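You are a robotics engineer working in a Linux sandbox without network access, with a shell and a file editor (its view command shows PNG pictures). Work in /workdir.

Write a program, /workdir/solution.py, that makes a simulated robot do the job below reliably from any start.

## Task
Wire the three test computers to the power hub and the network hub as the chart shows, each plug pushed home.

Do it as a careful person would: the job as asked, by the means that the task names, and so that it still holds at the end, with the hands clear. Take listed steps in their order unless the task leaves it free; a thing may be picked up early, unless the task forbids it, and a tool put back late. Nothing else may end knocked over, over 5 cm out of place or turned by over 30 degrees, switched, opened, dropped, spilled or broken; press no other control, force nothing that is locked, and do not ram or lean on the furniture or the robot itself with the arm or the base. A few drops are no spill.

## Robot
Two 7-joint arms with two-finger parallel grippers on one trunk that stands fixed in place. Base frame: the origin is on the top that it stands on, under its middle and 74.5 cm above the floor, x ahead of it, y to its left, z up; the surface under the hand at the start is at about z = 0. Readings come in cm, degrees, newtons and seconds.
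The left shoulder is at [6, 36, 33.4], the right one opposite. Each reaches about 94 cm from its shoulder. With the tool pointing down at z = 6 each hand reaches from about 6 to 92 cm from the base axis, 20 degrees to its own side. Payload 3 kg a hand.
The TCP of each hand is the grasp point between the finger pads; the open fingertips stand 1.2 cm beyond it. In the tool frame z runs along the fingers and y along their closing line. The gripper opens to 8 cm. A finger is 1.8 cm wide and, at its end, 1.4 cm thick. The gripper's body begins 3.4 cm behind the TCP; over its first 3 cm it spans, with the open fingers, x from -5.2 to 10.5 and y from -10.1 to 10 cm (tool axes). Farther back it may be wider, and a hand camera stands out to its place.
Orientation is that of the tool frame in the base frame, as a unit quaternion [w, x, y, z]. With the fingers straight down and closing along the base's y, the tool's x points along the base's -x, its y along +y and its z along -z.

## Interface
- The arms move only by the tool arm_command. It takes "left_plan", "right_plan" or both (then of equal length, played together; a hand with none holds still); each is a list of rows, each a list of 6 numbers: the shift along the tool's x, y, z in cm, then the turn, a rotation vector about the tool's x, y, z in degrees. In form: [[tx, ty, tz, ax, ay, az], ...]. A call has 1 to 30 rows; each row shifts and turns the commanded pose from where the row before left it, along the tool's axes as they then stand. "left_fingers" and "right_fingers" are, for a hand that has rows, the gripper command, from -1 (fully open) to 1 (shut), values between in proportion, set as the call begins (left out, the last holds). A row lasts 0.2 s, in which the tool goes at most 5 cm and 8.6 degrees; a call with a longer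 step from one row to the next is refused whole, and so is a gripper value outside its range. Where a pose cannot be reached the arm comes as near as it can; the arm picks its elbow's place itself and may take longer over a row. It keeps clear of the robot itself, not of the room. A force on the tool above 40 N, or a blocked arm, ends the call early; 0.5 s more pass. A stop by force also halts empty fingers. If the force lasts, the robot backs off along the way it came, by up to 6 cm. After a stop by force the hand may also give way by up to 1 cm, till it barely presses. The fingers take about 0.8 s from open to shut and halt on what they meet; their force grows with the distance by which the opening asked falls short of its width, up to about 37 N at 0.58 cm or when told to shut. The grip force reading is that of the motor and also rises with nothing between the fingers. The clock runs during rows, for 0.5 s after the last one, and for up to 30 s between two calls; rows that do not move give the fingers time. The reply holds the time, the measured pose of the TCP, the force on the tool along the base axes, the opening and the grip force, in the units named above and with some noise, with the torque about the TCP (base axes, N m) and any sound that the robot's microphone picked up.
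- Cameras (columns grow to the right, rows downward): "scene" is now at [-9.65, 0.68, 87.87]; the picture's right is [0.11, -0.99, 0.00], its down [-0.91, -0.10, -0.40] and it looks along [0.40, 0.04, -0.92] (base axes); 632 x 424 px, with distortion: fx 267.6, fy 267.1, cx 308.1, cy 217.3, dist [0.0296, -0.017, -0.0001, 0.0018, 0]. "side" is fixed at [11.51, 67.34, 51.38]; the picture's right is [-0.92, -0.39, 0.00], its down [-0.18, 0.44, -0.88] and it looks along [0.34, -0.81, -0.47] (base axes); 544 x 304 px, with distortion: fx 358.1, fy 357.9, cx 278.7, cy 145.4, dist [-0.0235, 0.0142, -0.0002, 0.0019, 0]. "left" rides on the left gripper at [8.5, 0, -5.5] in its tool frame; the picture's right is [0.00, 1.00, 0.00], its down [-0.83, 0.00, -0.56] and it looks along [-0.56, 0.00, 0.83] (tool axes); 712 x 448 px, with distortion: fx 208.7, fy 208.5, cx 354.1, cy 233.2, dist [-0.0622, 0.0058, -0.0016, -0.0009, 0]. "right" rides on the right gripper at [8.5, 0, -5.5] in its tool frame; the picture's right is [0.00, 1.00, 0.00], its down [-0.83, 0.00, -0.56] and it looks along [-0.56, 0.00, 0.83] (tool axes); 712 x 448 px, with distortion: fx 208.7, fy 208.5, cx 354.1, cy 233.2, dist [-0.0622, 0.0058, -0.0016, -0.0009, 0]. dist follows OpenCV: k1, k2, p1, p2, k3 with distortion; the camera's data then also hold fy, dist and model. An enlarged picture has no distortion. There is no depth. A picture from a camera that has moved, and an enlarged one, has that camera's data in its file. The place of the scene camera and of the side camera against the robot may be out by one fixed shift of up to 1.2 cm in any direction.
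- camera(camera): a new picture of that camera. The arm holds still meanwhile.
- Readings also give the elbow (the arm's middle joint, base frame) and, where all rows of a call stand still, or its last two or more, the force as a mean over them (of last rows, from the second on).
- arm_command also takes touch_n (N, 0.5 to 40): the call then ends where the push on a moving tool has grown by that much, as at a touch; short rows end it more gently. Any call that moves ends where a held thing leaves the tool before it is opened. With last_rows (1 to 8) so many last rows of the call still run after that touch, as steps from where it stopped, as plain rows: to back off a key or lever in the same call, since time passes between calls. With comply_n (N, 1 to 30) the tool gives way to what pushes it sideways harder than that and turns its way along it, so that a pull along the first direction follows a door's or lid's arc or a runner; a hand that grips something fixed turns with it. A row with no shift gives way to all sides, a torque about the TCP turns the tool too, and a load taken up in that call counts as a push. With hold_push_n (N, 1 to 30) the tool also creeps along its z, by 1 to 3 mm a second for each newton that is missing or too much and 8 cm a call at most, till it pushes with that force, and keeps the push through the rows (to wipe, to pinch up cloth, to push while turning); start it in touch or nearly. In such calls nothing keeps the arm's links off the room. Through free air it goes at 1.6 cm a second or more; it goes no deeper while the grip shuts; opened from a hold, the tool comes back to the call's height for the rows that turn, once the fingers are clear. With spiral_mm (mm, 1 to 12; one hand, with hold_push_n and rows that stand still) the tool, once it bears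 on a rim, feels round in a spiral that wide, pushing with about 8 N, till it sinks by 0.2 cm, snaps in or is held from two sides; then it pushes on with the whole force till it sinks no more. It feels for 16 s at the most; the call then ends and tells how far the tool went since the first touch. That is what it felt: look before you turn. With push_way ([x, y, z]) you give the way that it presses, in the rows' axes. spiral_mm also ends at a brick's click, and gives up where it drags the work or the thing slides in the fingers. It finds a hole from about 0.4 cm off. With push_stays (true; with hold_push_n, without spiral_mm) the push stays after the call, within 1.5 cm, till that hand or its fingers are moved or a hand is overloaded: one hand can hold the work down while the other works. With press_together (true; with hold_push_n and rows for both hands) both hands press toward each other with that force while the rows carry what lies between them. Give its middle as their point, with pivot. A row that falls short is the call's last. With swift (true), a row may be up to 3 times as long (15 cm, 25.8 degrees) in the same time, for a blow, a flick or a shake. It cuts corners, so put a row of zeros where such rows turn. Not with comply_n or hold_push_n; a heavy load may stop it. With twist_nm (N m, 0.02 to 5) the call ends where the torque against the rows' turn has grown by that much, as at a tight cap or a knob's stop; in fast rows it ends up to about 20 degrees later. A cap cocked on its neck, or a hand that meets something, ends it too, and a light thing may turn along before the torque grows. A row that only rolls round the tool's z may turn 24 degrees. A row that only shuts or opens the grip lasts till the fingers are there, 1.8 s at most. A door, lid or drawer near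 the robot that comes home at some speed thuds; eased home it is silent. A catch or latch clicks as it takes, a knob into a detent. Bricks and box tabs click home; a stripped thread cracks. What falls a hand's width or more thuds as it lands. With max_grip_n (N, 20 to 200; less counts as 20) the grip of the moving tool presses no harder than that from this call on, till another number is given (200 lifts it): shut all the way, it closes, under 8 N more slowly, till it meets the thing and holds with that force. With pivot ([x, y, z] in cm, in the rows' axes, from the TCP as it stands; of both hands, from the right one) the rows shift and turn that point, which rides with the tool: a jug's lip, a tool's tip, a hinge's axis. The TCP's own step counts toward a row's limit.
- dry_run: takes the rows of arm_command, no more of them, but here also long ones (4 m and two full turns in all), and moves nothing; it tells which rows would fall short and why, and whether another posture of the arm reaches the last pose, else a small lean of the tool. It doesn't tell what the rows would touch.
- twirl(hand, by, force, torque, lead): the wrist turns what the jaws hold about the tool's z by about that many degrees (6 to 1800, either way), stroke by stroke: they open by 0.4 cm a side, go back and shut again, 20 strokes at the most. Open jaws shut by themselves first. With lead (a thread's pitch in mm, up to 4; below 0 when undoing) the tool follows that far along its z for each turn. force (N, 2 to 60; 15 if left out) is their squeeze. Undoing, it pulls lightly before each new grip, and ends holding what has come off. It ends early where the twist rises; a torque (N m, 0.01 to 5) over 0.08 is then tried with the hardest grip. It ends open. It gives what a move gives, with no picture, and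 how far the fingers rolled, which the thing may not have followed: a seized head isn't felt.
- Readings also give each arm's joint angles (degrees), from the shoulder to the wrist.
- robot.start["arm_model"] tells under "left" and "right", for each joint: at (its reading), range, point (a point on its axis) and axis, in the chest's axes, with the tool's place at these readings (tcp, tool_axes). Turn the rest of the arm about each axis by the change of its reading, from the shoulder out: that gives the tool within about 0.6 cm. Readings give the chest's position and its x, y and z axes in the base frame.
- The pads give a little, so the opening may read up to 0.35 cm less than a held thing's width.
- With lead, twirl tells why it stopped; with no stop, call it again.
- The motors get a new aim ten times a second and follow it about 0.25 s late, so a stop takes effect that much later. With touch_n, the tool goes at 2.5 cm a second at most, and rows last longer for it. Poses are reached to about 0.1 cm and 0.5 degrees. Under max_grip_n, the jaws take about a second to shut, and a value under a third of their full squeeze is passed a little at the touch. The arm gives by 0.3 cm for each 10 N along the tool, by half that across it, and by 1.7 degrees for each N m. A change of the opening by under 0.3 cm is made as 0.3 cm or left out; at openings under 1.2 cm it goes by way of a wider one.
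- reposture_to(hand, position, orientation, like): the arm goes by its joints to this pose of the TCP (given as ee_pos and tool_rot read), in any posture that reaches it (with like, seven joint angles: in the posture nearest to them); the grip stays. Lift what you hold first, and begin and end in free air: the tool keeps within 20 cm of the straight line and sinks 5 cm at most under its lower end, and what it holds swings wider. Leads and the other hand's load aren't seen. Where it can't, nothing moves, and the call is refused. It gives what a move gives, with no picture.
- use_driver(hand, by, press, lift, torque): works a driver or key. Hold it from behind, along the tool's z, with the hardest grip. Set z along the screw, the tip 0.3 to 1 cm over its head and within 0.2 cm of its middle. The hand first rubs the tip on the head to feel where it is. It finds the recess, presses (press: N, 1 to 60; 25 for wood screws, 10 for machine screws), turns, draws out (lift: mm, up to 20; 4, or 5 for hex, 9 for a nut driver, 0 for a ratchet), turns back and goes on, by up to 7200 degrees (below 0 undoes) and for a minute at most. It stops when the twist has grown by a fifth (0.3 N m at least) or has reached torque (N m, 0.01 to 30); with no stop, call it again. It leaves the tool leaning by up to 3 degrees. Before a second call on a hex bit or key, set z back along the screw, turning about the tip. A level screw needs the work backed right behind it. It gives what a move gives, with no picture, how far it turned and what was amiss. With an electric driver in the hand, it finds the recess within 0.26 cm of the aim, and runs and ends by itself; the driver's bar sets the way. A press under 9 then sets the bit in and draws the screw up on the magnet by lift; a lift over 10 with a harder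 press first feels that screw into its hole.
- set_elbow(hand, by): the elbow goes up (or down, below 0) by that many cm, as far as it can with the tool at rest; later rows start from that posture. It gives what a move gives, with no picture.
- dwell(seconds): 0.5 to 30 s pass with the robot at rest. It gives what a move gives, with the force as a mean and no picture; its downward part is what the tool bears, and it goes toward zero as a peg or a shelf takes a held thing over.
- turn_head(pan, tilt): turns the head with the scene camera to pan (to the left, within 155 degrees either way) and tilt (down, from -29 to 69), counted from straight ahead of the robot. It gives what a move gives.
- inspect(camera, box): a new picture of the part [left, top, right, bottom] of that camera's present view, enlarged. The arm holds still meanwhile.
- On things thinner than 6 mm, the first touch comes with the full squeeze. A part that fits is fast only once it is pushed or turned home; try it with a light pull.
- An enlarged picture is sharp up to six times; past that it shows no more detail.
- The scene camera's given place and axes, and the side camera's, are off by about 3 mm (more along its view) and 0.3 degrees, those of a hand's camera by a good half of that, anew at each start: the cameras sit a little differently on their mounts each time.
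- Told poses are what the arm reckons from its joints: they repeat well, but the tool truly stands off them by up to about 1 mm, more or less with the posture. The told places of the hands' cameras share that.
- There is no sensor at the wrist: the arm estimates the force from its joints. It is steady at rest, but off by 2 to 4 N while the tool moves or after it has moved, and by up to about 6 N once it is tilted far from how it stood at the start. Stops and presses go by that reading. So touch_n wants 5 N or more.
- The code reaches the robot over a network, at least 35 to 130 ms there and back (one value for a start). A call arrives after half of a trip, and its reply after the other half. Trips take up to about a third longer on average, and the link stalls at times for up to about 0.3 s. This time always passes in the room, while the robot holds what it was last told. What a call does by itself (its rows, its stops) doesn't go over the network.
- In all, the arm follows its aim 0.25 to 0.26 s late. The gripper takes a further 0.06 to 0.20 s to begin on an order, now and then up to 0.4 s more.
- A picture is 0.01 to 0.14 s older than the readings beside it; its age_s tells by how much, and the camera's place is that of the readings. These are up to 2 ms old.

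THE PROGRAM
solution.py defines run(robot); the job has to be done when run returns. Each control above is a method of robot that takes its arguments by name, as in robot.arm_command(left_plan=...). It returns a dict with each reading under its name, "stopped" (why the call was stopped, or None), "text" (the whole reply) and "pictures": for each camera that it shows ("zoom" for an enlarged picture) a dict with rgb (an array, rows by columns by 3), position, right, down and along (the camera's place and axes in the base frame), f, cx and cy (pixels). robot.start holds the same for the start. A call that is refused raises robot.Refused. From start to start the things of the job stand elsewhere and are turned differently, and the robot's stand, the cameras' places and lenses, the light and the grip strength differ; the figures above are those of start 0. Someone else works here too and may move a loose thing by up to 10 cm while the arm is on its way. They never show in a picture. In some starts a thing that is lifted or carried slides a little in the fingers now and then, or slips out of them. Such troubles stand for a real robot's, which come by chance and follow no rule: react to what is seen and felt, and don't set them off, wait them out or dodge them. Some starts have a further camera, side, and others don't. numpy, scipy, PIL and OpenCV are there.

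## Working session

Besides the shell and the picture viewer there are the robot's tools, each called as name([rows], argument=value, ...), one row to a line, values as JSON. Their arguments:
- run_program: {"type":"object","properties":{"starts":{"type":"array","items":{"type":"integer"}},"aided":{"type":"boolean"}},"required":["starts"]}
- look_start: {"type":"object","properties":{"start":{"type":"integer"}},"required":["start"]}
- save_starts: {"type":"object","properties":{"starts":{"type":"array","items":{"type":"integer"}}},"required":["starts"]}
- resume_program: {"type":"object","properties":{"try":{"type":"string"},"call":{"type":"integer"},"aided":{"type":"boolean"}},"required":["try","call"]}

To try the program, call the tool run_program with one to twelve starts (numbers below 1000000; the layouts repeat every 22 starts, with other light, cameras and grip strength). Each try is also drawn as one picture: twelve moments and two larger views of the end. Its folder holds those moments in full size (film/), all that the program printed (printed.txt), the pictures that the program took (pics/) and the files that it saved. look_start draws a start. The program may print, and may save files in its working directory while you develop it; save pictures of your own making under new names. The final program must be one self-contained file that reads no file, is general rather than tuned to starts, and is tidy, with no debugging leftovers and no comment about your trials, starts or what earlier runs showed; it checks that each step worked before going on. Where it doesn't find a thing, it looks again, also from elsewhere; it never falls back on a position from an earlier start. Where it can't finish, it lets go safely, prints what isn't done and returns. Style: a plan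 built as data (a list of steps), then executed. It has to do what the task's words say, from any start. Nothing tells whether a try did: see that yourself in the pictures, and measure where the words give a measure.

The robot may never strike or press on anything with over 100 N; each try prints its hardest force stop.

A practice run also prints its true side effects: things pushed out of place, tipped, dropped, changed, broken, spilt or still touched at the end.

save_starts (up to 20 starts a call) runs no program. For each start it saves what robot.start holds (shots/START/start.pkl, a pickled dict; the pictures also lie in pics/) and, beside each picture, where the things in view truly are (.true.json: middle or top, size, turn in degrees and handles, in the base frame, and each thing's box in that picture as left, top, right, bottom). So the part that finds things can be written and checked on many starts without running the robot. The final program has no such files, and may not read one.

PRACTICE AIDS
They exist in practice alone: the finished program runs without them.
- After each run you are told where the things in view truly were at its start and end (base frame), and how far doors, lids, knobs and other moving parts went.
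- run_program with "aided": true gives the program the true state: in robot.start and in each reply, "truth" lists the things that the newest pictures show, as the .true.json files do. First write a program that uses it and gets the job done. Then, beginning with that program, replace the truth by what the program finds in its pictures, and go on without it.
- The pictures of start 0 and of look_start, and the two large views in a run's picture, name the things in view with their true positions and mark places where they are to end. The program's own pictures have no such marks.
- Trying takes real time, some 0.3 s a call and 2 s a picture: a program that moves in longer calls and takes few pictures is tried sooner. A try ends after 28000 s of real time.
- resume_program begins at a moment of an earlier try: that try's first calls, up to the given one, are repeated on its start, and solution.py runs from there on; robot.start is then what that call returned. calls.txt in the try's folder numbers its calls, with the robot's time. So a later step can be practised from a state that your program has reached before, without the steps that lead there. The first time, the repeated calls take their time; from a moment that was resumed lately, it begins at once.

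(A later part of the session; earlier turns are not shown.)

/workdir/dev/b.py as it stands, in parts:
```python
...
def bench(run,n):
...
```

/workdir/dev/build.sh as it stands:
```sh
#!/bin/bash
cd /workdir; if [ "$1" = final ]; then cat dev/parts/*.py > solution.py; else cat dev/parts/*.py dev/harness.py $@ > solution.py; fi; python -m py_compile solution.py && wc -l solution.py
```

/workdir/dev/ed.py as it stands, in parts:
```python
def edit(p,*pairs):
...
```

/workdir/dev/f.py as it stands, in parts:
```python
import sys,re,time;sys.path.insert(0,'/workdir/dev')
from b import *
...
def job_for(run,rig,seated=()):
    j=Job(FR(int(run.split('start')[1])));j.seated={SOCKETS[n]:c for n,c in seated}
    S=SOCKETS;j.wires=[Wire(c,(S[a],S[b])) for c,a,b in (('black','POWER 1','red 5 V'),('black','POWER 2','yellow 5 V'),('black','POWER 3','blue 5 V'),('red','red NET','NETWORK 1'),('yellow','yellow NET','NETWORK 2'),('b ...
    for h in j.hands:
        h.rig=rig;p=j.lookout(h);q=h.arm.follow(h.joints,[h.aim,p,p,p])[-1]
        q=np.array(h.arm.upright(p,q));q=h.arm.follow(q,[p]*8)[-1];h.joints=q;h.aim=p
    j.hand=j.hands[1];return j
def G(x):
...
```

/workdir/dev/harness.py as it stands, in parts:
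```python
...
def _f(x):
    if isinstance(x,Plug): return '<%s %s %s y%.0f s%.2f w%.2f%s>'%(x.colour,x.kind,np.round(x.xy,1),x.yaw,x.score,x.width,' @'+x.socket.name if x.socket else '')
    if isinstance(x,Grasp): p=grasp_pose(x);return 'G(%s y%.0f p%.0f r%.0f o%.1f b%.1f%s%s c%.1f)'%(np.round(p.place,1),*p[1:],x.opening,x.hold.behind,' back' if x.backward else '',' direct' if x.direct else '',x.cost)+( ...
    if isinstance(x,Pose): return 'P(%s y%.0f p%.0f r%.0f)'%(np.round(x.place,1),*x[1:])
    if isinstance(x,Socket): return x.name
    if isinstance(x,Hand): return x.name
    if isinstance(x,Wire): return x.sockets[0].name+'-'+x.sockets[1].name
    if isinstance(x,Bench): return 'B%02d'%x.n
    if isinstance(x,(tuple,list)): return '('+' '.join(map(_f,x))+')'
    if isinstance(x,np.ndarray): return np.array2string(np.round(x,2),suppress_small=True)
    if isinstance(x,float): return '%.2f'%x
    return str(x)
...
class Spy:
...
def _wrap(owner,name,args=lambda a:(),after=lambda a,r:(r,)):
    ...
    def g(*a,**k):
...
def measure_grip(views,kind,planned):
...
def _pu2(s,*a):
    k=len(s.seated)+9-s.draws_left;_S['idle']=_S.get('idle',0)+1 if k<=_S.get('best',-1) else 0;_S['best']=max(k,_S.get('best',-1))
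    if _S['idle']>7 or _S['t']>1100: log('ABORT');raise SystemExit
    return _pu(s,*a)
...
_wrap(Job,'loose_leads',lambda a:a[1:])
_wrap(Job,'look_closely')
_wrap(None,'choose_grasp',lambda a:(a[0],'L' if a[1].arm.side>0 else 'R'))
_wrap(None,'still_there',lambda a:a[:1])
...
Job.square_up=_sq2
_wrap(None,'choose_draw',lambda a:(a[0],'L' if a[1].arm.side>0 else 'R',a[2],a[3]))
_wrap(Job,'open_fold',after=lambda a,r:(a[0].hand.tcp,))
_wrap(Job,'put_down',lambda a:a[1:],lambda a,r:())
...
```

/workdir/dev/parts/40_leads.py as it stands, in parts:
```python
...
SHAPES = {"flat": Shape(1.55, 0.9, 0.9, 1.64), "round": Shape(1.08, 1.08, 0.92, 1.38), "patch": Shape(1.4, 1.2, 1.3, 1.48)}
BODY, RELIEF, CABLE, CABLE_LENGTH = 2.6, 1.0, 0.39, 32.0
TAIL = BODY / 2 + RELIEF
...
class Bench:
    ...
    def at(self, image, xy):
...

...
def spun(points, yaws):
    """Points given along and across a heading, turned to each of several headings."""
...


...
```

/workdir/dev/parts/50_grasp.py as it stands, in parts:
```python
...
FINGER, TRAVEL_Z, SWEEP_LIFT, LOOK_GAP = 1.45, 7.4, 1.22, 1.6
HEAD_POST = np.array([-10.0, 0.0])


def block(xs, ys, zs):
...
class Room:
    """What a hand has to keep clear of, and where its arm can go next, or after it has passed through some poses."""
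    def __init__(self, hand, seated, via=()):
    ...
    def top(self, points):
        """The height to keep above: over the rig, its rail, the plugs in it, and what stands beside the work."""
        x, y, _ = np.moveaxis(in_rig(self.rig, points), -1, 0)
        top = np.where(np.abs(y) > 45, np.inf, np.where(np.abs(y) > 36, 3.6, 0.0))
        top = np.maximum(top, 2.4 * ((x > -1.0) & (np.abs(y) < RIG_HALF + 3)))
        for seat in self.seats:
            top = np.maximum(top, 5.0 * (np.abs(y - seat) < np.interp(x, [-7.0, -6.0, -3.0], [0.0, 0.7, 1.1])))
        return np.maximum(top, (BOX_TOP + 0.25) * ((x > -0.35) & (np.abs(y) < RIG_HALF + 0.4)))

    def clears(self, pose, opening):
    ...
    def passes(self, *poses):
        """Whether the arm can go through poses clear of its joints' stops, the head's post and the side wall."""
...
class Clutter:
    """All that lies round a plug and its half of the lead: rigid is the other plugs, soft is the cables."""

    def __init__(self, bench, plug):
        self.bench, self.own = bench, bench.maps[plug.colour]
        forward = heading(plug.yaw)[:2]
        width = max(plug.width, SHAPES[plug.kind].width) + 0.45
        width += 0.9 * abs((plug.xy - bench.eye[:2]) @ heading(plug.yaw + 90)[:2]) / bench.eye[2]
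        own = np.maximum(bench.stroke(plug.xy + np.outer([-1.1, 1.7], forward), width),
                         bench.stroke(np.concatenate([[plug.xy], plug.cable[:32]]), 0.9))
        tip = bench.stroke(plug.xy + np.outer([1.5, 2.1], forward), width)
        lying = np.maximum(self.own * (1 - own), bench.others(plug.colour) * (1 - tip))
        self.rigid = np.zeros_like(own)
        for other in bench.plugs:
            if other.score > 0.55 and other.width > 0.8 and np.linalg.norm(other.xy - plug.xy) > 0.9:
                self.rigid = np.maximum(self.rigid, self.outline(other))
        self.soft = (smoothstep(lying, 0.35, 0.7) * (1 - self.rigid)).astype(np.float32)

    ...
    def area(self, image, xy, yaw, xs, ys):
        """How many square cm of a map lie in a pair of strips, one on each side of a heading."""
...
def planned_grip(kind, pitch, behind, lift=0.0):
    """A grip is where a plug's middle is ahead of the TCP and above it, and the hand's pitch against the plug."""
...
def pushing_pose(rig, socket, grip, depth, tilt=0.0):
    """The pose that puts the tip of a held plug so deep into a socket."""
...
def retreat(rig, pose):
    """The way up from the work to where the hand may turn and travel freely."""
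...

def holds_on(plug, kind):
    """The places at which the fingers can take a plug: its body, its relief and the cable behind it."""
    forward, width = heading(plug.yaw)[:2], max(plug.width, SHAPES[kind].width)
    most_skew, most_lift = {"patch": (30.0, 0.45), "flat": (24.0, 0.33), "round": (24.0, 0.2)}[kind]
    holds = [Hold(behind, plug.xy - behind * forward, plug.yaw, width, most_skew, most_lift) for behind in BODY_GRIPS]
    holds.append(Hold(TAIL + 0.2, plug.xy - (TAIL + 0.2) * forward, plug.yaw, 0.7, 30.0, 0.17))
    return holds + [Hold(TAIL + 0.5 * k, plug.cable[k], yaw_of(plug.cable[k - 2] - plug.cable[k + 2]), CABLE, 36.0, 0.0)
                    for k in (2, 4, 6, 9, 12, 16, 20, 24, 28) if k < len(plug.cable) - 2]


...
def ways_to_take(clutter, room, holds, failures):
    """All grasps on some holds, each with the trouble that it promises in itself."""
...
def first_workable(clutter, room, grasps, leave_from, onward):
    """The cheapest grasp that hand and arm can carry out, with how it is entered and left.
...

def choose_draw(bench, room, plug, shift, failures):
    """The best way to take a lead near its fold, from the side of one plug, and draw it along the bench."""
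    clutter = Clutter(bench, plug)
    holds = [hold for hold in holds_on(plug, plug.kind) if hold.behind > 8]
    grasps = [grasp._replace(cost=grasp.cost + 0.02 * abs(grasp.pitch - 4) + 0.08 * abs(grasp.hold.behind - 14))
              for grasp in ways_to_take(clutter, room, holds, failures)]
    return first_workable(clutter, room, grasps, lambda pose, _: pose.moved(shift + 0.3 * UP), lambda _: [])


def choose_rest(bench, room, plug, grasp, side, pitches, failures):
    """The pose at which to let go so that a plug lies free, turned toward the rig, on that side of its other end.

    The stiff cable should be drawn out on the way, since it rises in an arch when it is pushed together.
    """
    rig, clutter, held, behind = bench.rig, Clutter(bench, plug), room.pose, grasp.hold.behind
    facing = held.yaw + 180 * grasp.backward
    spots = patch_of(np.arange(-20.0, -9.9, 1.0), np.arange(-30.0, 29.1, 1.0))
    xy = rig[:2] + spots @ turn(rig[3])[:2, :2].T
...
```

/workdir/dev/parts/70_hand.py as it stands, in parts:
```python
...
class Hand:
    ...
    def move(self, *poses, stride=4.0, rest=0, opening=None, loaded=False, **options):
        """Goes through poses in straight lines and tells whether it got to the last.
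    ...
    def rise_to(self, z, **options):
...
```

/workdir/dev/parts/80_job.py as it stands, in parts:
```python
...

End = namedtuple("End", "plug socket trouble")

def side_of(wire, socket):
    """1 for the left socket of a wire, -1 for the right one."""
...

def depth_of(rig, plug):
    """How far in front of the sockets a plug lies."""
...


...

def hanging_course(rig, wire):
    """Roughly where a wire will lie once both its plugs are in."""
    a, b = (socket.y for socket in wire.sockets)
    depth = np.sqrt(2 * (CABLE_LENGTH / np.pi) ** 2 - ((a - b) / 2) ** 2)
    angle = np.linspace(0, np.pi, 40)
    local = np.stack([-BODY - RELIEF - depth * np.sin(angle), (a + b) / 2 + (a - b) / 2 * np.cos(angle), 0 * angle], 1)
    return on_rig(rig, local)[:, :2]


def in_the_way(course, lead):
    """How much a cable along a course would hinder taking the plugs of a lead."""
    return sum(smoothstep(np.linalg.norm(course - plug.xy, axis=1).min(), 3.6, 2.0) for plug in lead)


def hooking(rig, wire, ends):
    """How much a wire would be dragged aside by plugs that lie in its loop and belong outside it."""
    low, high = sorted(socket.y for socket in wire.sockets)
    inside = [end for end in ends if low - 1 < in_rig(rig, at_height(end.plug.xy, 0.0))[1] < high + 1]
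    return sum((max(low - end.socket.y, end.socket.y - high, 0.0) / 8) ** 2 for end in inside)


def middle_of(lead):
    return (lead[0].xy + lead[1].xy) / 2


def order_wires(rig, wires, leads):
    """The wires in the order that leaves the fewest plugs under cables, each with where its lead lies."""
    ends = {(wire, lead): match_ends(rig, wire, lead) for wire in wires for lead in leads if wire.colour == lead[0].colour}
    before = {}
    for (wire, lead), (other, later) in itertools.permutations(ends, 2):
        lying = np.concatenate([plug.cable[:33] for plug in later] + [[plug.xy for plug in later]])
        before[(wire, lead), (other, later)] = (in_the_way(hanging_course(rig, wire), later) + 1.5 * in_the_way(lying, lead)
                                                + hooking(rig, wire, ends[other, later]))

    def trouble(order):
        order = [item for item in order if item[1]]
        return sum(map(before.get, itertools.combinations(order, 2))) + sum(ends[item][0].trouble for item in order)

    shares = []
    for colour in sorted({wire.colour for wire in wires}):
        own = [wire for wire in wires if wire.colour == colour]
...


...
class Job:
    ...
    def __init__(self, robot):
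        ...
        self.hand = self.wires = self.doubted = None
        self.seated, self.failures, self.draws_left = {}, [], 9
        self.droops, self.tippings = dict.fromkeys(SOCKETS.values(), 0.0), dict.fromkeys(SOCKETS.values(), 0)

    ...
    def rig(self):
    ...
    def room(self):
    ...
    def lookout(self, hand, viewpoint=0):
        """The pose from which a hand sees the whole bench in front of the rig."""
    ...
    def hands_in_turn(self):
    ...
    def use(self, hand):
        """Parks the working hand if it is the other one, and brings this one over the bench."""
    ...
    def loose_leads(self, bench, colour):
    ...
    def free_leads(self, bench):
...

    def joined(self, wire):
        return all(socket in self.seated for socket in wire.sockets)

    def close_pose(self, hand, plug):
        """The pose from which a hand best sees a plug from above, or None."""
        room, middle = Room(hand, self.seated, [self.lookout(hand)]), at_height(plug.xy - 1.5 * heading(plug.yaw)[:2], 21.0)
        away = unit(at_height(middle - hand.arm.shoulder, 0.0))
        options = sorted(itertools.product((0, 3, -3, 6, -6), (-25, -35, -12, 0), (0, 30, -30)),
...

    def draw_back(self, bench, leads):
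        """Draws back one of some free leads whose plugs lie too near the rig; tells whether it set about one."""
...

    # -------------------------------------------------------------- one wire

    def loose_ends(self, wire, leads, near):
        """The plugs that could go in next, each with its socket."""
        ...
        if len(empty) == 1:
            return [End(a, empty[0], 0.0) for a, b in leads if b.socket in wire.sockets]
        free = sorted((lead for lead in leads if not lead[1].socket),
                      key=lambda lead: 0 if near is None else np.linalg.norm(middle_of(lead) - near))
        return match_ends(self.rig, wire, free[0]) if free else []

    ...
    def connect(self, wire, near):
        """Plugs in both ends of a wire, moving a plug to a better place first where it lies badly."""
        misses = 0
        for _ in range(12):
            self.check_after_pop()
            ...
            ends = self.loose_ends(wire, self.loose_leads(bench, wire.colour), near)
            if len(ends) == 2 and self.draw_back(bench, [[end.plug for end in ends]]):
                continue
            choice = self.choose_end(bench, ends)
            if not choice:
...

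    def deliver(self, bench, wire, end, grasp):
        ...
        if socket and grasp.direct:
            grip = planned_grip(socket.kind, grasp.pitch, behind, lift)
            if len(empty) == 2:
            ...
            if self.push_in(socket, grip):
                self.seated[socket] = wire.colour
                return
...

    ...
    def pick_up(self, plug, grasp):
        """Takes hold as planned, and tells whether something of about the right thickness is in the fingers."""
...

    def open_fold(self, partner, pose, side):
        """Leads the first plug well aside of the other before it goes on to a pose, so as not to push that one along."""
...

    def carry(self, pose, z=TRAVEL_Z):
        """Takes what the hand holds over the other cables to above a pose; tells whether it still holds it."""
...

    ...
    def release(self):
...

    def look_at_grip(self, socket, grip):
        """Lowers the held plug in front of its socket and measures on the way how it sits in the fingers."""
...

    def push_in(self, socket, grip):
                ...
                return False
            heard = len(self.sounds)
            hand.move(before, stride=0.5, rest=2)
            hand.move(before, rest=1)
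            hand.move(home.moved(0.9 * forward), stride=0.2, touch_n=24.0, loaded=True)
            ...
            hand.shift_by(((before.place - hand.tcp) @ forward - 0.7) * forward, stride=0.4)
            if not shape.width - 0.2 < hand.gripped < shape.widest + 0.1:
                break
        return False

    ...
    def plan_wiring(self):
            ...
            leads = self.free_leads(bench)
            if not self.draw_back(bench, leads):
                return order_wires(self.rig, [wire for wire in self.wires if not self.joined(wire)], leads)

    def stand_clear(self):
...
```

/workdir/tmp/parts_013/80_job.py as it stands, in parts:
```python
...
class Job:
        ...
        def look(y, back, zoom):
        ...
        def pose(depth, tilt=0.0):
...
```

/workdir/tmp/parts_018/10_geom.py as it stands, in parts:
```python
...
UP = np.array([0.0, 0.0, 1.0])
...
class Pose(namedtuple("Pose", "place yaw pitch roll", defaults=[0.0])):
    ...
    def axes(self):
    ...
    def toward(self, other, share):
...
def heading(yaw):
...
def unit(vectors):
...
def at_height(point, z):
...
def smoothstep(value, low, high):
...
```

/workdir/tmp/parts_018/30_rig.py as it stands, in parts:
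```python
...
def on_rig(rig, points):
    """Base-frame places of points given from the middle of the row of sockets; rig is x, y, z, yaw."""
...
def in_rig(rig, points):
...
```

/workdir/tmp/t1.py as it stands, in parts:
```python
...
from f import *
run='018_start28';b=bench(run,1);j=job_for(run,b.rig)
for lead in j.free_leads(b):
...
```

View /workdir/tmp/a.png

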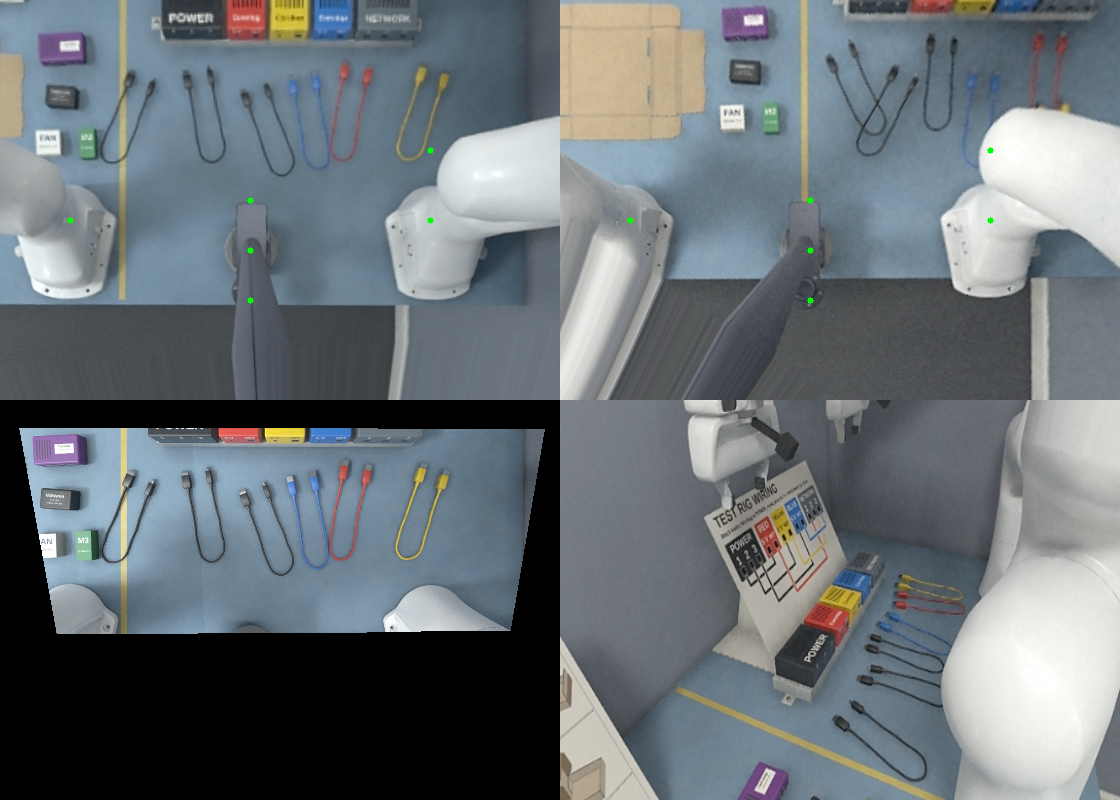

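```bash
cd /workdir; cat > tmp/e.py <<'E'
import sys;sys.path.insert(0,'/workdir/dev')
from ed import edit
edit('parts/50_grasp.py',
("HEAD_POST = np.array([-10.0, 0.0])\n","HEAD_POST = np.array([-10.0, 0.0])\nROBOT_FEET = ((0.0, 0.0, 6.5), (4.0, 36.0, 12.0), (4.0, -36.0, 12.0))\n"),
("""        top = np.maximum(top, 2.4 *""","""        for foot_x, foot_y, radius in ROBOT_FEET:
            top[np.hypot(points[:, 0] - foot_x, points[:, 1] - foot_y) < radius] = np.inf
        top = np.maximum(top, 2.4 *"""),
("and what stands beside the work.","what stands beside the work, and the robot."),
("for k in (2, 4, 6, 9, 12, 16, 20, 24, 28) if k","for k in (2, 4, 6, 9, 12, *range(14, 35, 2)) if k"),
("    def __init__(self, bench, plug):\n        self.bench, self.own","    def __init__(self, bench, plug):\n        self.bench, self.own"),
("plug.cable[:32]]), 0.9))","plug.cable[:40]]), 0.9))"),
(("def choose_draw","def choose_rest"),'''def choose_drag(bench, room, plug, costs, motion, failures):
    """The best way to take the cable behind a plug and move it along the bench.

    costs(hold) tells how ill a hold suits, and motion(pose) where the hand is to go from a pose.
    """
    clutter = Clutter(bench, plug)
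    holds = sorted((hold for hold in holds_on(plug, plug.kind) if hold.behind > TAIL + 1), key=costs)[:8]
    grasps = [grasp._replace(cost=grasp.cost + 0.02 * abs(grasp.pitch - 4) + costs(grasp.hold))
              for grasp in ways_to_take(clutter, room, holds, failures)]
    grasp = first_workable(clutter, room, grasps, lambda pose, _: motion(pose).moved(0.2 * UP), lambda _: [])
    return grasp if grasp and grasp.cost < 6 else None


def choose_draw(bench, room, plug, shift, failures):
    """How to take a lead at its fold and draw it along."""
    return choose_drag(bench, room, plug, lambda hold: 0.3 * abs(hold.behind - TAIL - CABLE_LENGTH / 2),
                       lambda pose: pose.moved(shift), failures)


def choose_swing(bench, room, plug, courses, side, failures):
    """How to take a lead behind some hung cables and swing one plug out from under them, to a side."""
    clutter, fold, options = Clutter(bench, plug), plug.cable[32], []
    front = plug.xy + np.outer([0.0, 2.6, -2.3, -5.0], heading(plug.yaw)[:2])

    def swung(points, angle, back):
        return fold + spun(points - fold, np.array(angle)) - back * heading(bench.rig[3])[:2]

    def motion(pose):
        place = swung(pose.place[None, :2], *best)[0]
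        return pose._replace(place=at_height(place, pose.place[2]), yaw=pose.yaw + best[0])

    for angle, back in itertools.product(side * np.arange(0.0, 61.0, 6.0), (0.0, 2.0, 4.0, 6.0, 8.0)):
        moved, yaw = swung(front, angle, back), plug.yaw + angle
        options.append((0.02 * abs(angle) + 0.15 * back + 0.7 * max(within(courses, moved) + 3.0, 0.0)
                        + 0.5 * max(9 - depth_of(bench.rig, moved[0]), 0.0)
                        + clutter.area(2 * clutter.rigid + 0.5 * clutter.soft, moved[0], yaw, (-2.5, 3.0), (0.0, 3.0)),
                        angle, back))
    best = min(options)[1:]
    return choose_drag(bench, room, plug, lambda hold: 0.15 * hold.behind + max(within(courses, [hold.xy]) + 2.5, 0.0),
                       motion, failures)


'''),
("def holds_on(plug, kind):",'''def depth_of(rig, xy):
    """How far in front of the sockets a place is."""
    return -in_rig(rig, at_height(xy, 0.0))[0]


def within(courses, points):
    """How far the innermost of some points lies within the loop of a hung cable; negative if all lie outside."""
    return max(cv2.pointPolygonTest(np.float32(course), (float(x), float(y)), True) for course in courses for x, y in points)


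def holds_on(plug, kind):'''),
)
edit('parts/80_job.py',
('End = namedtuple("End", "plug socket trouble")','End = namedtuple("End", "plug socket trouble hooked")\nNEAREST, ROOMY = 6.8, 9.0'),
(("def depth_of","def middle_of"),'''def hanging_course(rig, wire):
    """Roughly where a wire lies once both its plugs are in."""
    a, b = (socket.y for socket in wire.sockets)
    across = np.cos(np.linspace(0, np.pi, 30))
    depth = BODY + RELIEF + np.sqrt((0.48 * CABLE_LENGTH) ** 2 - ((a - b) / 2) ** 2) * (1 - across ** 2) ** 0.85
    local = np.stack([-depth, (a + b) / 2 + (a - b) / 2 * across, 0 * depth], 1)
    return on_rig(rig, [[5.0, a, 0.0], *local, [5.0, b, 0.0]])[:, :2]


def hook_pull(rig, wire, plug, socket):
    """How far a hung wire is dragged aside when a plug whose cable lies under it is lifted over to a socket."""
    low, high = sorted(end.y for end in wire.sockets)
    y = in_rig(rig, at_height(plug.xy, 0.0))[1]
    leftward, rightward = socket.y - (low if y < low else high), (high if y > high else low) - socket.y
    pull = max(leftward * (y <= high), rightward * (y >= low), 0.0)
    return pull * smoothstep(within([hanging_course(rig, wire)], [plug.xy, *plug.cable[:13:3]]), -2.0, -0.5)


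def loose_end(rig, plug, socket, hung, trouble=0.0):
    """A plug with its socket, and the hung wires that it would hook badly on its way there."""
    return End(plug, socket, trouble, [wire for wire in hung if hook_pull(rig, wire, plug, socket) > 4.5])


def match_ends(rig, wire, lead, hung):
    """The plugs of a free lead with their sockets, and the trouble of moving each one first, least first.

    The first move should open the fold wide, so that the other plug only turns where it lies: a narrow fold pushes
    it against the rig, and a taut cable drags it. The first plug can be freed from a hook, the second one hardly.
    """
    across = {plug: in_rig(rig, at_height(plug.xy, 0.0))[1] for plug in lead}
    if wire.colour == "black":
        sockets = dict(zip(sorted(lead, key=lambda plug: -plug.width), sorted(wire.sockets, key=lambda socket: socket.kind)))
    else:
        sockets = dict(zip(sorted(lead, key=across.get), sorted(wire.sockets, key=lambda socket: socket.y)))
    pulls = {plug: sum((hook_pull(rig, other, plug, sockets[plug]) / 6) ** 2 for other in hung) for plug in lead}
    ends = []
    for plug, socket in sockets.items():
        gap, way = (socket.y - across[plug.partner]) * side_of(wire, socket), max(depth_of(rig, plug.xy) - 4, 4.0)
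        span = np.hypot(gap, depth_of(rig, plug.partner.xy) - BODY - RELIEF)
        trouble = (0.4 * max(3 - gap, 0) + 0.03 * way * max(10 - gap, 0) + 0.03 * max(gap - 18, 0) + 0.3 * max(span - 28, 0)
                   + min(pulls[plug], 1.0) + min(2 * pulls[plug.partner], 6.0))
        ends.append(loose_end(rig, plug, socket, hung, trouble))
    return sorted(ends, key=lambda end: end.trouble)


def in_the_way(course, lead):
    """How much a cable along a course would hinder taking the plugs of a lead."""
    return sum(smoothstep(np.linalg.norm(course - plug.xy, axis=1).min(), 3.6, 2.0) for plug in lead)


'''),
(("def order_wires","    shares = []"),'''def order_wires(rig, wires, leads, hung):
    """The wires in the order that leaves the fewest plugs under cables, each with where its lead lies."""

    @functools.cache
    def hindered(lead, other):
        return in_the_way(np.concatenate([plug.cable[:33] for plug in other] + [[plug.xy for plug in other]]), lead)

    @functools.cache
    def alone(wire, lead, before):
        return (match_ends(rig, wire, lead, before)[0].trouble
                + 0.6 * sum(in_the_way(hanging_course(rig, other), lead) for other in before))

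    def trouble(order):
        order = [(wire, lead) for wire, lead in order if lead]
        return sum(alone(wire, lead, frozenset([*hung, *(other for other, _ in order[:k])]))
                   + sum(hindered(lead, later) for _, later in order[k + 1:]) for k, (wire, lead) in enumerate(order))

'''),
("""    def joined(self, wire):
        return all(socket in self.seated for socket in wire.sockets)
""","""    def joined(self, wire):
        return all(socket in self.seated for socket in wire.sockets)

    @property
    def hung(self):
        return list(filter(self.joined, self.wires))
"""),
(("    def draw_back(self","    # -------------------------------------------------------------- one wire"),'''    def drag(self, plugs, choose):
        """Moves a lead along the bench by the grasp that choose(room, plug) finds; tells whether it set about it."""
        for hand, plug in itertools.product(self.hands_in_turn() if self.drags_left else (), plugs):
            grasp = choose(Room(hand, self.seated, [self.lookout(hand)]), plug)
            if grasp:
                self.use(hand)
                self.drags_left -= 1
                if self.pick_up(plug, grasp):
                    hand.move(grasp.leave, stride=0.8, touch_n=9.0)
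                    self.release()
                return True
        return False

    def draw_back(self, bench, lead):
        """Draws back a free lead if a plug of it lies too near the rig."""
        depth = min(depth_of(self.rig, plug.xy) for plug in lead)
        shift = (ROOMY - depth) * unit(at_height(on_rig(self.rig, [-90.0, 0.0, 0.0])[:2] - middle_of(lead), 0.0))
        return depth < NEAREST and self.drag(lead, lambda room, plug: choose_draw(bench, room, plug, shift, self.failures))

    def unhook(self, bench, end):
        """Swings a plug out from under the hung wires that it would hook."""
        courses = [hanging_course(self.rig, wire) for wire in end.hooked]
        side = np.sign(end.socket.y - in_rig(self.rig, at_height(end.plug.xy, 0.0))[1])
        return courses and self.drag([end.plug], lambda room, plug: choose_swing(bench, room, plug, courses, side, self.failures))

'''),
("self.seated, self.failures, self.draws_left = {}, [], 9","self.seated, self.failures, self.drags_left = {}, [], 12"),
("return [End(a, empty[0], 0.0) for a, b","return [loose_end(self.rig, a, empty[0], self.hung) for a, b"),
("match_ends(self.rig, wire, free[0]) if free","match_ends(self.rig, wire, free[0], self.hung) if free"),
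("        misses = 0\n        for _ in range(12):","        misses = drags = 0\n        for _ in range(12):"),
("""            if len(ends) == 2 and self.draw_back(bench, [[end.plug for end in ends]]):
                continue
""","""            if len(ends) == 2 and drags < 3 and (self.unhook(bench, ends[0]) or self.draw_back(bench, [end.plug for end in ends])):
                drags += 1
                continue
"""),
(("            grip = planned_grip(socket.kind, grasp.pitch, behind, lift)","                self.seated[socket] = wire"),
 "            if self.push_in(socket, planned_grip(socket.kind, grasp.pitch, behind, lift), bool(end.hooked)):\n"),
(("    def open_fold","    def carry"),""),
(("    def look_at_grip","            heard = len"),'''    def look_at_grip(self, socket, grip, hooked):
        """Brings the held plug before its socket, nose first, and measures on the way how it sits in the fingers.

        A hooked cable slides off toward the back when the plug is turned well into its way.
        """
        hand, views = self.hand, []
        ready = pushing_pose(self.rig, socket, grip, -LOOK_GAP)
        ready = ready.at(max(TRAVEL_Z, ready.place[2] + 1.2))
        side = np.copysign(1.0, in_rig(self.rig, ready.place)[1] - in_rig(self.rig, hand.tcp)[1])
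        hand.rise_to(TRAVEL_Z, stride=1.5)
        for angle in (55 * side, 22 * side, -22 * side, 0.0)[not hooked:]:
            aside = ready.moved(-1.5 * heading(self.rig[3]))._replace(yaw=ready.yaw + angle)
            way = [hand.aim.toward(aside, 0.15)._replace(yaw=aside.yaw), aside] if abs(angle) > 30 else [aside]
            if self.room.passes(*way, ready):
                break
        for poses in (way, [ready]):
            hand.move(*poses, stride=1.5, rest=1)
            views.append(hand.look(hand.tcp + 0.7 * hand.axes[:, 2], 4.0))
        return measure_grip(views, socket.kind, grip)

    def push_in(self, socket, grip, hooked):
        """Pushes the held plug home and lets go. A miss is felt round in a spiral, a jam is eased by tilting."""
        hand, shape, forward = self.hand, SHAPES[socket.kind], heading(self.rig[3])

        def snapped():
            return self.sounds[heard:][-1:] == ["snap"]

        for attempt, tilt in enumerate((0.0, 0.0, 5.0, -5.0)):
            seen = self.look_at_grip(socket, grip, hooked and not attempt)
            if not shape.width - 0.2 < hand.gripped < shape.widest + 0.1:
                return False
            if not attempt:
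                self.droops[socket] = 30.0 * (self.droops[socket] < 15) if seen is None else 0.7 * (seen[2] - grip[2])
            grip = grip if seen is None else seen
            before, home = (pushing_pose(self.rig, socket, grip, depth, tilt) for depth in (-0.7, shape.tip))
            if not (self.room.clears(home.moved(-0.6 * forward), shape.width)
                    and self.room.passes(before, home, *retreat(self.rig, home))):
                return False
'''),
("""            hand.move(before, stride=0.5, rest=2)
""","""            hand.move(before.moved(-0.7 * forward), stride=0.5, touch_n=12.0)
            hand.move(before, stride=0.5, rest=2)
"""),
("""            if not shape.width - 0.2 < hand.gripped < shape.widest + 0.1:
                break
""",""),
("""            if not self.draw_back(bench, leads):
                return order_wires(self.rig, [wire for wire in self.wires if not self.joined(wire)], leads)
""","""            if not any(self.draw_back(bench, lead) for lead in leads):
                return order_wires(self.rig, [wire for wire in self.wires if not self.joined(wire)], leads, self.hung)
"""),
)
edit('harness.py',
("_wrap(None,'choose_draw',lambda a:(a[0],'L' if a[1].arm.side>0 else 'R',a[2],a[3]))\n_wrap(Job,'open_fold',after=lambda a,r:(a[0].hand.tcp,))",
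 "_wrap(None,'choose_draw',lambda a:(a[0],'L' if a[1].arm.side>0 else 'R',a[2],a[3]))\n_wrap(None,'choose_swing',lambda a:(a[0],'L' if a[1].arm.side>0 else 'R',a[2]),lambda a,r:(r,r and r.leave))"),
("    k=len(s.seated)+9-s.draws_left;","    k=len(s.seated);"),
("if _S['idle']>7 or _S['t']>1100:","if _S['idle']>5 or _S['t']>800:"),
("    if isinstance(x,Wire)","    if isinstance(x,End): return 'E(%s %s t%.1f %s)'%(_f(x.plug),x.socket.name,x.trouble,_f(x.hooked))\n    if isinstance(x,Wire)"),
("_wrap(Job,'look_closely')","_wrap(Job,'look_closely')\n_wrap(Job,'loose_ends')"),
)
E
python tmp/e.py; dev/build.sh; cat > tmp/t2.py <<'E'
import sys;sys.path.insert(0,'/workdir/dev')
from f import *
def nm(w): return w.sockets[0].name.replace('POWER ','P')[:4]
for run in ('019_start50','016_start2','013_start0','013_start4'):
    try: b=bench(run,1)
    except Exception as e: print(run,e);continue
    j=job_for(run,b.rig);L=j.free_leads(b);t=time.time()
    o=order_wires(b.rig,j.wires,L,[]);print(run,[(nm(w),round(in_rig(b.rig,at_height(p,0))[1])) for w,p in o],round(time.time()-t,1))
    hung=[]
    for w,p in o:
        l=min(L,key=lambda l:np.linalg.norm(middle_of(l)-p));print('   ',nm(w),[(e.socket.name,round(e.trouble,1),list(map(nm,e.hooked))) for e in match_ends(b.rig,w,l,hung)]);hung.append(w)
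    for l in L:
        if min(depth_of(b.rig,p.xy) for p in l)<7:
            for h in j.hands: print('  draw',l[0].colour,h.name,G(choose_draw(b,Room(h,{}),l[0],np.array([-4,0,0.]),[])))
se=[('POWER 2','black'),('yellow 5 V','black'),('NETWORK 1','red'),('red NET','red')]
for run,n in (('019_start50',39),('018_start28',24)):
    b=bench(run,n);j=job_for(run,b.rig,se);w=j.wires[5];E=j.loose_ends(w,j.loose_leads(b,'blue'),None);print([(e.socket.name,e.trouble,list(map(nm,e.hooked))) for e in E])
    t=time.time();g=choose_swing(b,j.room,E[0].plug,[hanging_course(b.rig,x) for x in E[0].hooked],-1,[]);print(G(g),g.leave,time.time()-t)
E
python tmp/t2.py
```

```text
1921 solution.py
019_start50 [('blue', -5), ('P3', 13), ('P1', 24), ('P2', 4), ('red ', -15), ('yell', -28)] 0.8
    blue [('NETWORK 3', np.float64(0.0), []), ('blue NET', np.float64(3.8), [])]
    P3 [('blue 5 V', np.float64(0.1), []), ('POWER 3', np.float64(1.1), [])]
    P1 [('red 5 V', np.float64(0.0), []), ('POWER 1', np.float64(2.7), [])]
    P2 [('POWER 2', np.float64(0.3), []), ('yellow 5 V', np.float64(1.4), [])]
    red  [('red NET', np.float64(1.2), ['blue']), ('NETWORK 1', np.float64(8.7), [])]
    yell [('yellow NET', np.float64(0.4), []), ('NETWORK 2', np.float64(6.1), [])]
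  draw blue right G([25.1 -4.6  1.4] y27 p4 r0 o1.2 b16.3 c1.0) leave
  draw blue left G([26.  -4.3  1.4] y9 p4 r0 o1.2 b15.3 c1.1) leave
016_start2 [('P1', 17), ('blue', -4), ('P3', 6), ('P2', 29), ('red ', -14), ('yell', -29)] 0.8
    P1 [('red 5 V', np.float64(0.0), []), ('POWER 1', np.float64(0.4), [])]
    blue [('NETWORK 3', np.float64(0.1), []), ('blue NET', np.float64(4.5), [])]
    P3 [('POWER 3', np.float64(0.0), []), ('blue 5 V', np.float64(0.0), [])]
    P2 [('yellow 5 V', np.float64(0.7), []), ('POWER 2', np.float64(6.9), [])]
    red  [('red NET', np.float64(1.1), ['blue']), ('NETWORK 1', np.float64(6.8), [])]
    yell [('yellow NET', np.float64(0.8), []), ('NETWORK 2', np.float64(6.8), [])]
  draw red right None
  draw red left G([ 18.3 -17.4   1.4] y-98 p4 r-0 o1.2 b18.3 c0.0) leave
  draw yellow right None
  draw yellow left G([ 21.9 -28.8   1.5] y-154 p20 r-0 o2.6 b14.3 back c4.8) leave
  draw black right None
  draw black left None
  draw black right G([17.9  7.4  1.4] y270 p4 r-0 o1.6 b18.3 c0.3) leave
  draw black left G([17.9  8.2  1.5] y-107 p-10 r-0 o1.2 b19.3 c0.6) leave
013_start0 [('P2', 4), ('red ', -14), ('yell', -23), ('blue', -4), ('P3', 13), ('P1', 24)] 0.8
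    P2 [('POWER 2', 0.0, []), ('yellow 5 V', np.float64(0.7), [])]
    red  [('red NET', np.float64(0.1), []), ('NETWORK 1', np.float64(1.0), [])]
    yell [('yellow NET', np.float64(0.2), []), ('NETWORK 2', np.float64(3.6), [])]
    blue [('NETWORK 3', np.float64(1.1), ['red ']), ('blue NET', np.float64(7.4), [])]
    P3 [('blue 5 V', np.float64(1.1), ['P2']), ('POWER 3', np.float64(4.5), [])]
    P1 [('red 5 V', np.float64(0.0), []), ('POWER 1', np.float64(2.8), [])]
  draw yellow right None
  draw yellow left None
  draw black right G([17.8 -2.7  1.4] y122 p4 r0 o1.6 b18.3 c0.3) leave
  draw black left G([17.8 -2.7  1.4] y-238 p4 r0 o1.6 b18.3 c0.3) leave
013_start4 [('blue', -5), ('P3', 15), ('P1', 26), ('P2', 4), ('red ', -14), ('yell', -26)] 0.8
    blue [('NETWORK 3', np.float64(0.0), []), ('blue NET', np.float64(4.7), [])]
    P3 [('blue 5 V', np.float64(0.2), []), ('POWER 3', np.float64(1.6), [])]
    P1 [('red 5 V', np.float64(0.0), []), ('POWER 1', np.float64(3.4), [])]
    P2 [('POWER 2', np.float64(0.3), []), ('yellow 5 V', np.float64(1.3), [])]
    red  [('red NET', np.float64(1.1), ['blue']), ('NETWORK 1', np.float64(7.7), [])]
    yell [('yellow NET', np.float64(0.3), []), ('NETWORK 2', np.float64(5.5), [])]
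  draw yellow right None
  draw yellow left G([ 24.5 -39.1   1.5] y-156 p12 r-0 o1.2 b14.3 back c2.4) leave
  draw black right G([ 21.8 -10.2   1.5] y100 p-16 r0 o1.2 b18.3 back c1.4) leave
  draw black left G([ 21.8 -10.1   1.4] y-80 p4 r-0 o1.2 b18.3 c0.0) leave
  draw black right G([25.1 18.   1.4] y275 p4 r-0 o1.6 b16.3 c1.1) leave
  draw black left G([26.5 16.1  1.6] y-37 p-22 r-0 o1.2 b14.3 c1.7) leave
  draw black right G([25.1  4.1  1.4] y255 p4 r-0 o1.6 b18.3 c0.3) leave
  draw black left G([25.   4.1  1.4] y-93 p4 r-0 o1.2 b18.3 c0.0) leave
[('NETWORK 3', np.float64(1.0378995418178787), ['red ']), ('blue NET', np.float64(7.401017204494129), [])]
G([ 28.1 -11.5   1.4] y-9 p4 r-0 o1.2 b6.8 c1.0) leave Pose(place=array([ 22.789, -13.493,   1.578]), yaw=np.float64(-45.439147036396676), pitch=4, roll=np.float64(-0.0)) 0.9315965175628662
[('NETWORK 3', np.float64(1.0314064480162537), ['red ']), ('blue NET', np.float64(6.394936262507562), [])]
G([27.8 -9.8  1.4] y-25 p4 r-0 o1.2 b11.3 c1.7) leave Pose(place=array([ 24.953, -10.915,   1.578]), yaw=np.float64(-55.03608967553549), pitch=4, roll=np.float64(-0.0)) 0.9818129539489746
```

```bash
cd /workdir; ls; ls dev dev/parts; wc -l dev/parts/*.py; cat dev/build.sh
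```

```text
__pycache__
dev
log.txt
pics
runs
shots
solution.py
start0
tmp
dev:
b.py
base.py
build.sh
ed.py
exp1.py
exp2.py
exp3.py
exp4.py
exp5.py
exp6.py
exp7.py
exphead.py
f.py
g.py
h.py
h2.py
h3.py
harness.py
k2.py
kin.py
lay.py
log.txt
m.py
parts
q.py
s.py
t.py
u.py
v1.py
z.py

dev/parts:
10_geom.py
20_fingers.py
30_rig.py
35_chart.py
40_leads.py
45_arm.py
50_grasp.py
55_grip.py
70_hand.py
80_job.py
  196 dev/parts/10_geom.py
   25 dev/parts/20_fingers.py
   71 dev/parts/30_rig.py
  104 dev/parts/35_chart.py
  269 dev/parts/40_leads.py
   67 dev/parts/45_arm.py
  309 dev/parts/50_grasp.py
   80 dev/parts/55_grip.py
  122 dev/parts/70_hand.py
  571 dev/parts/80_job.py
 1814 total
#!/bin/bash
cd /workdir; if [ "$1" = final ]; then cat dev/parts/*.py > solution.py; else cat dev/parts/*.py dev/harness.py $@ > solution.py; fi; python -m py_compile solution.py && wc -l solution.py
```

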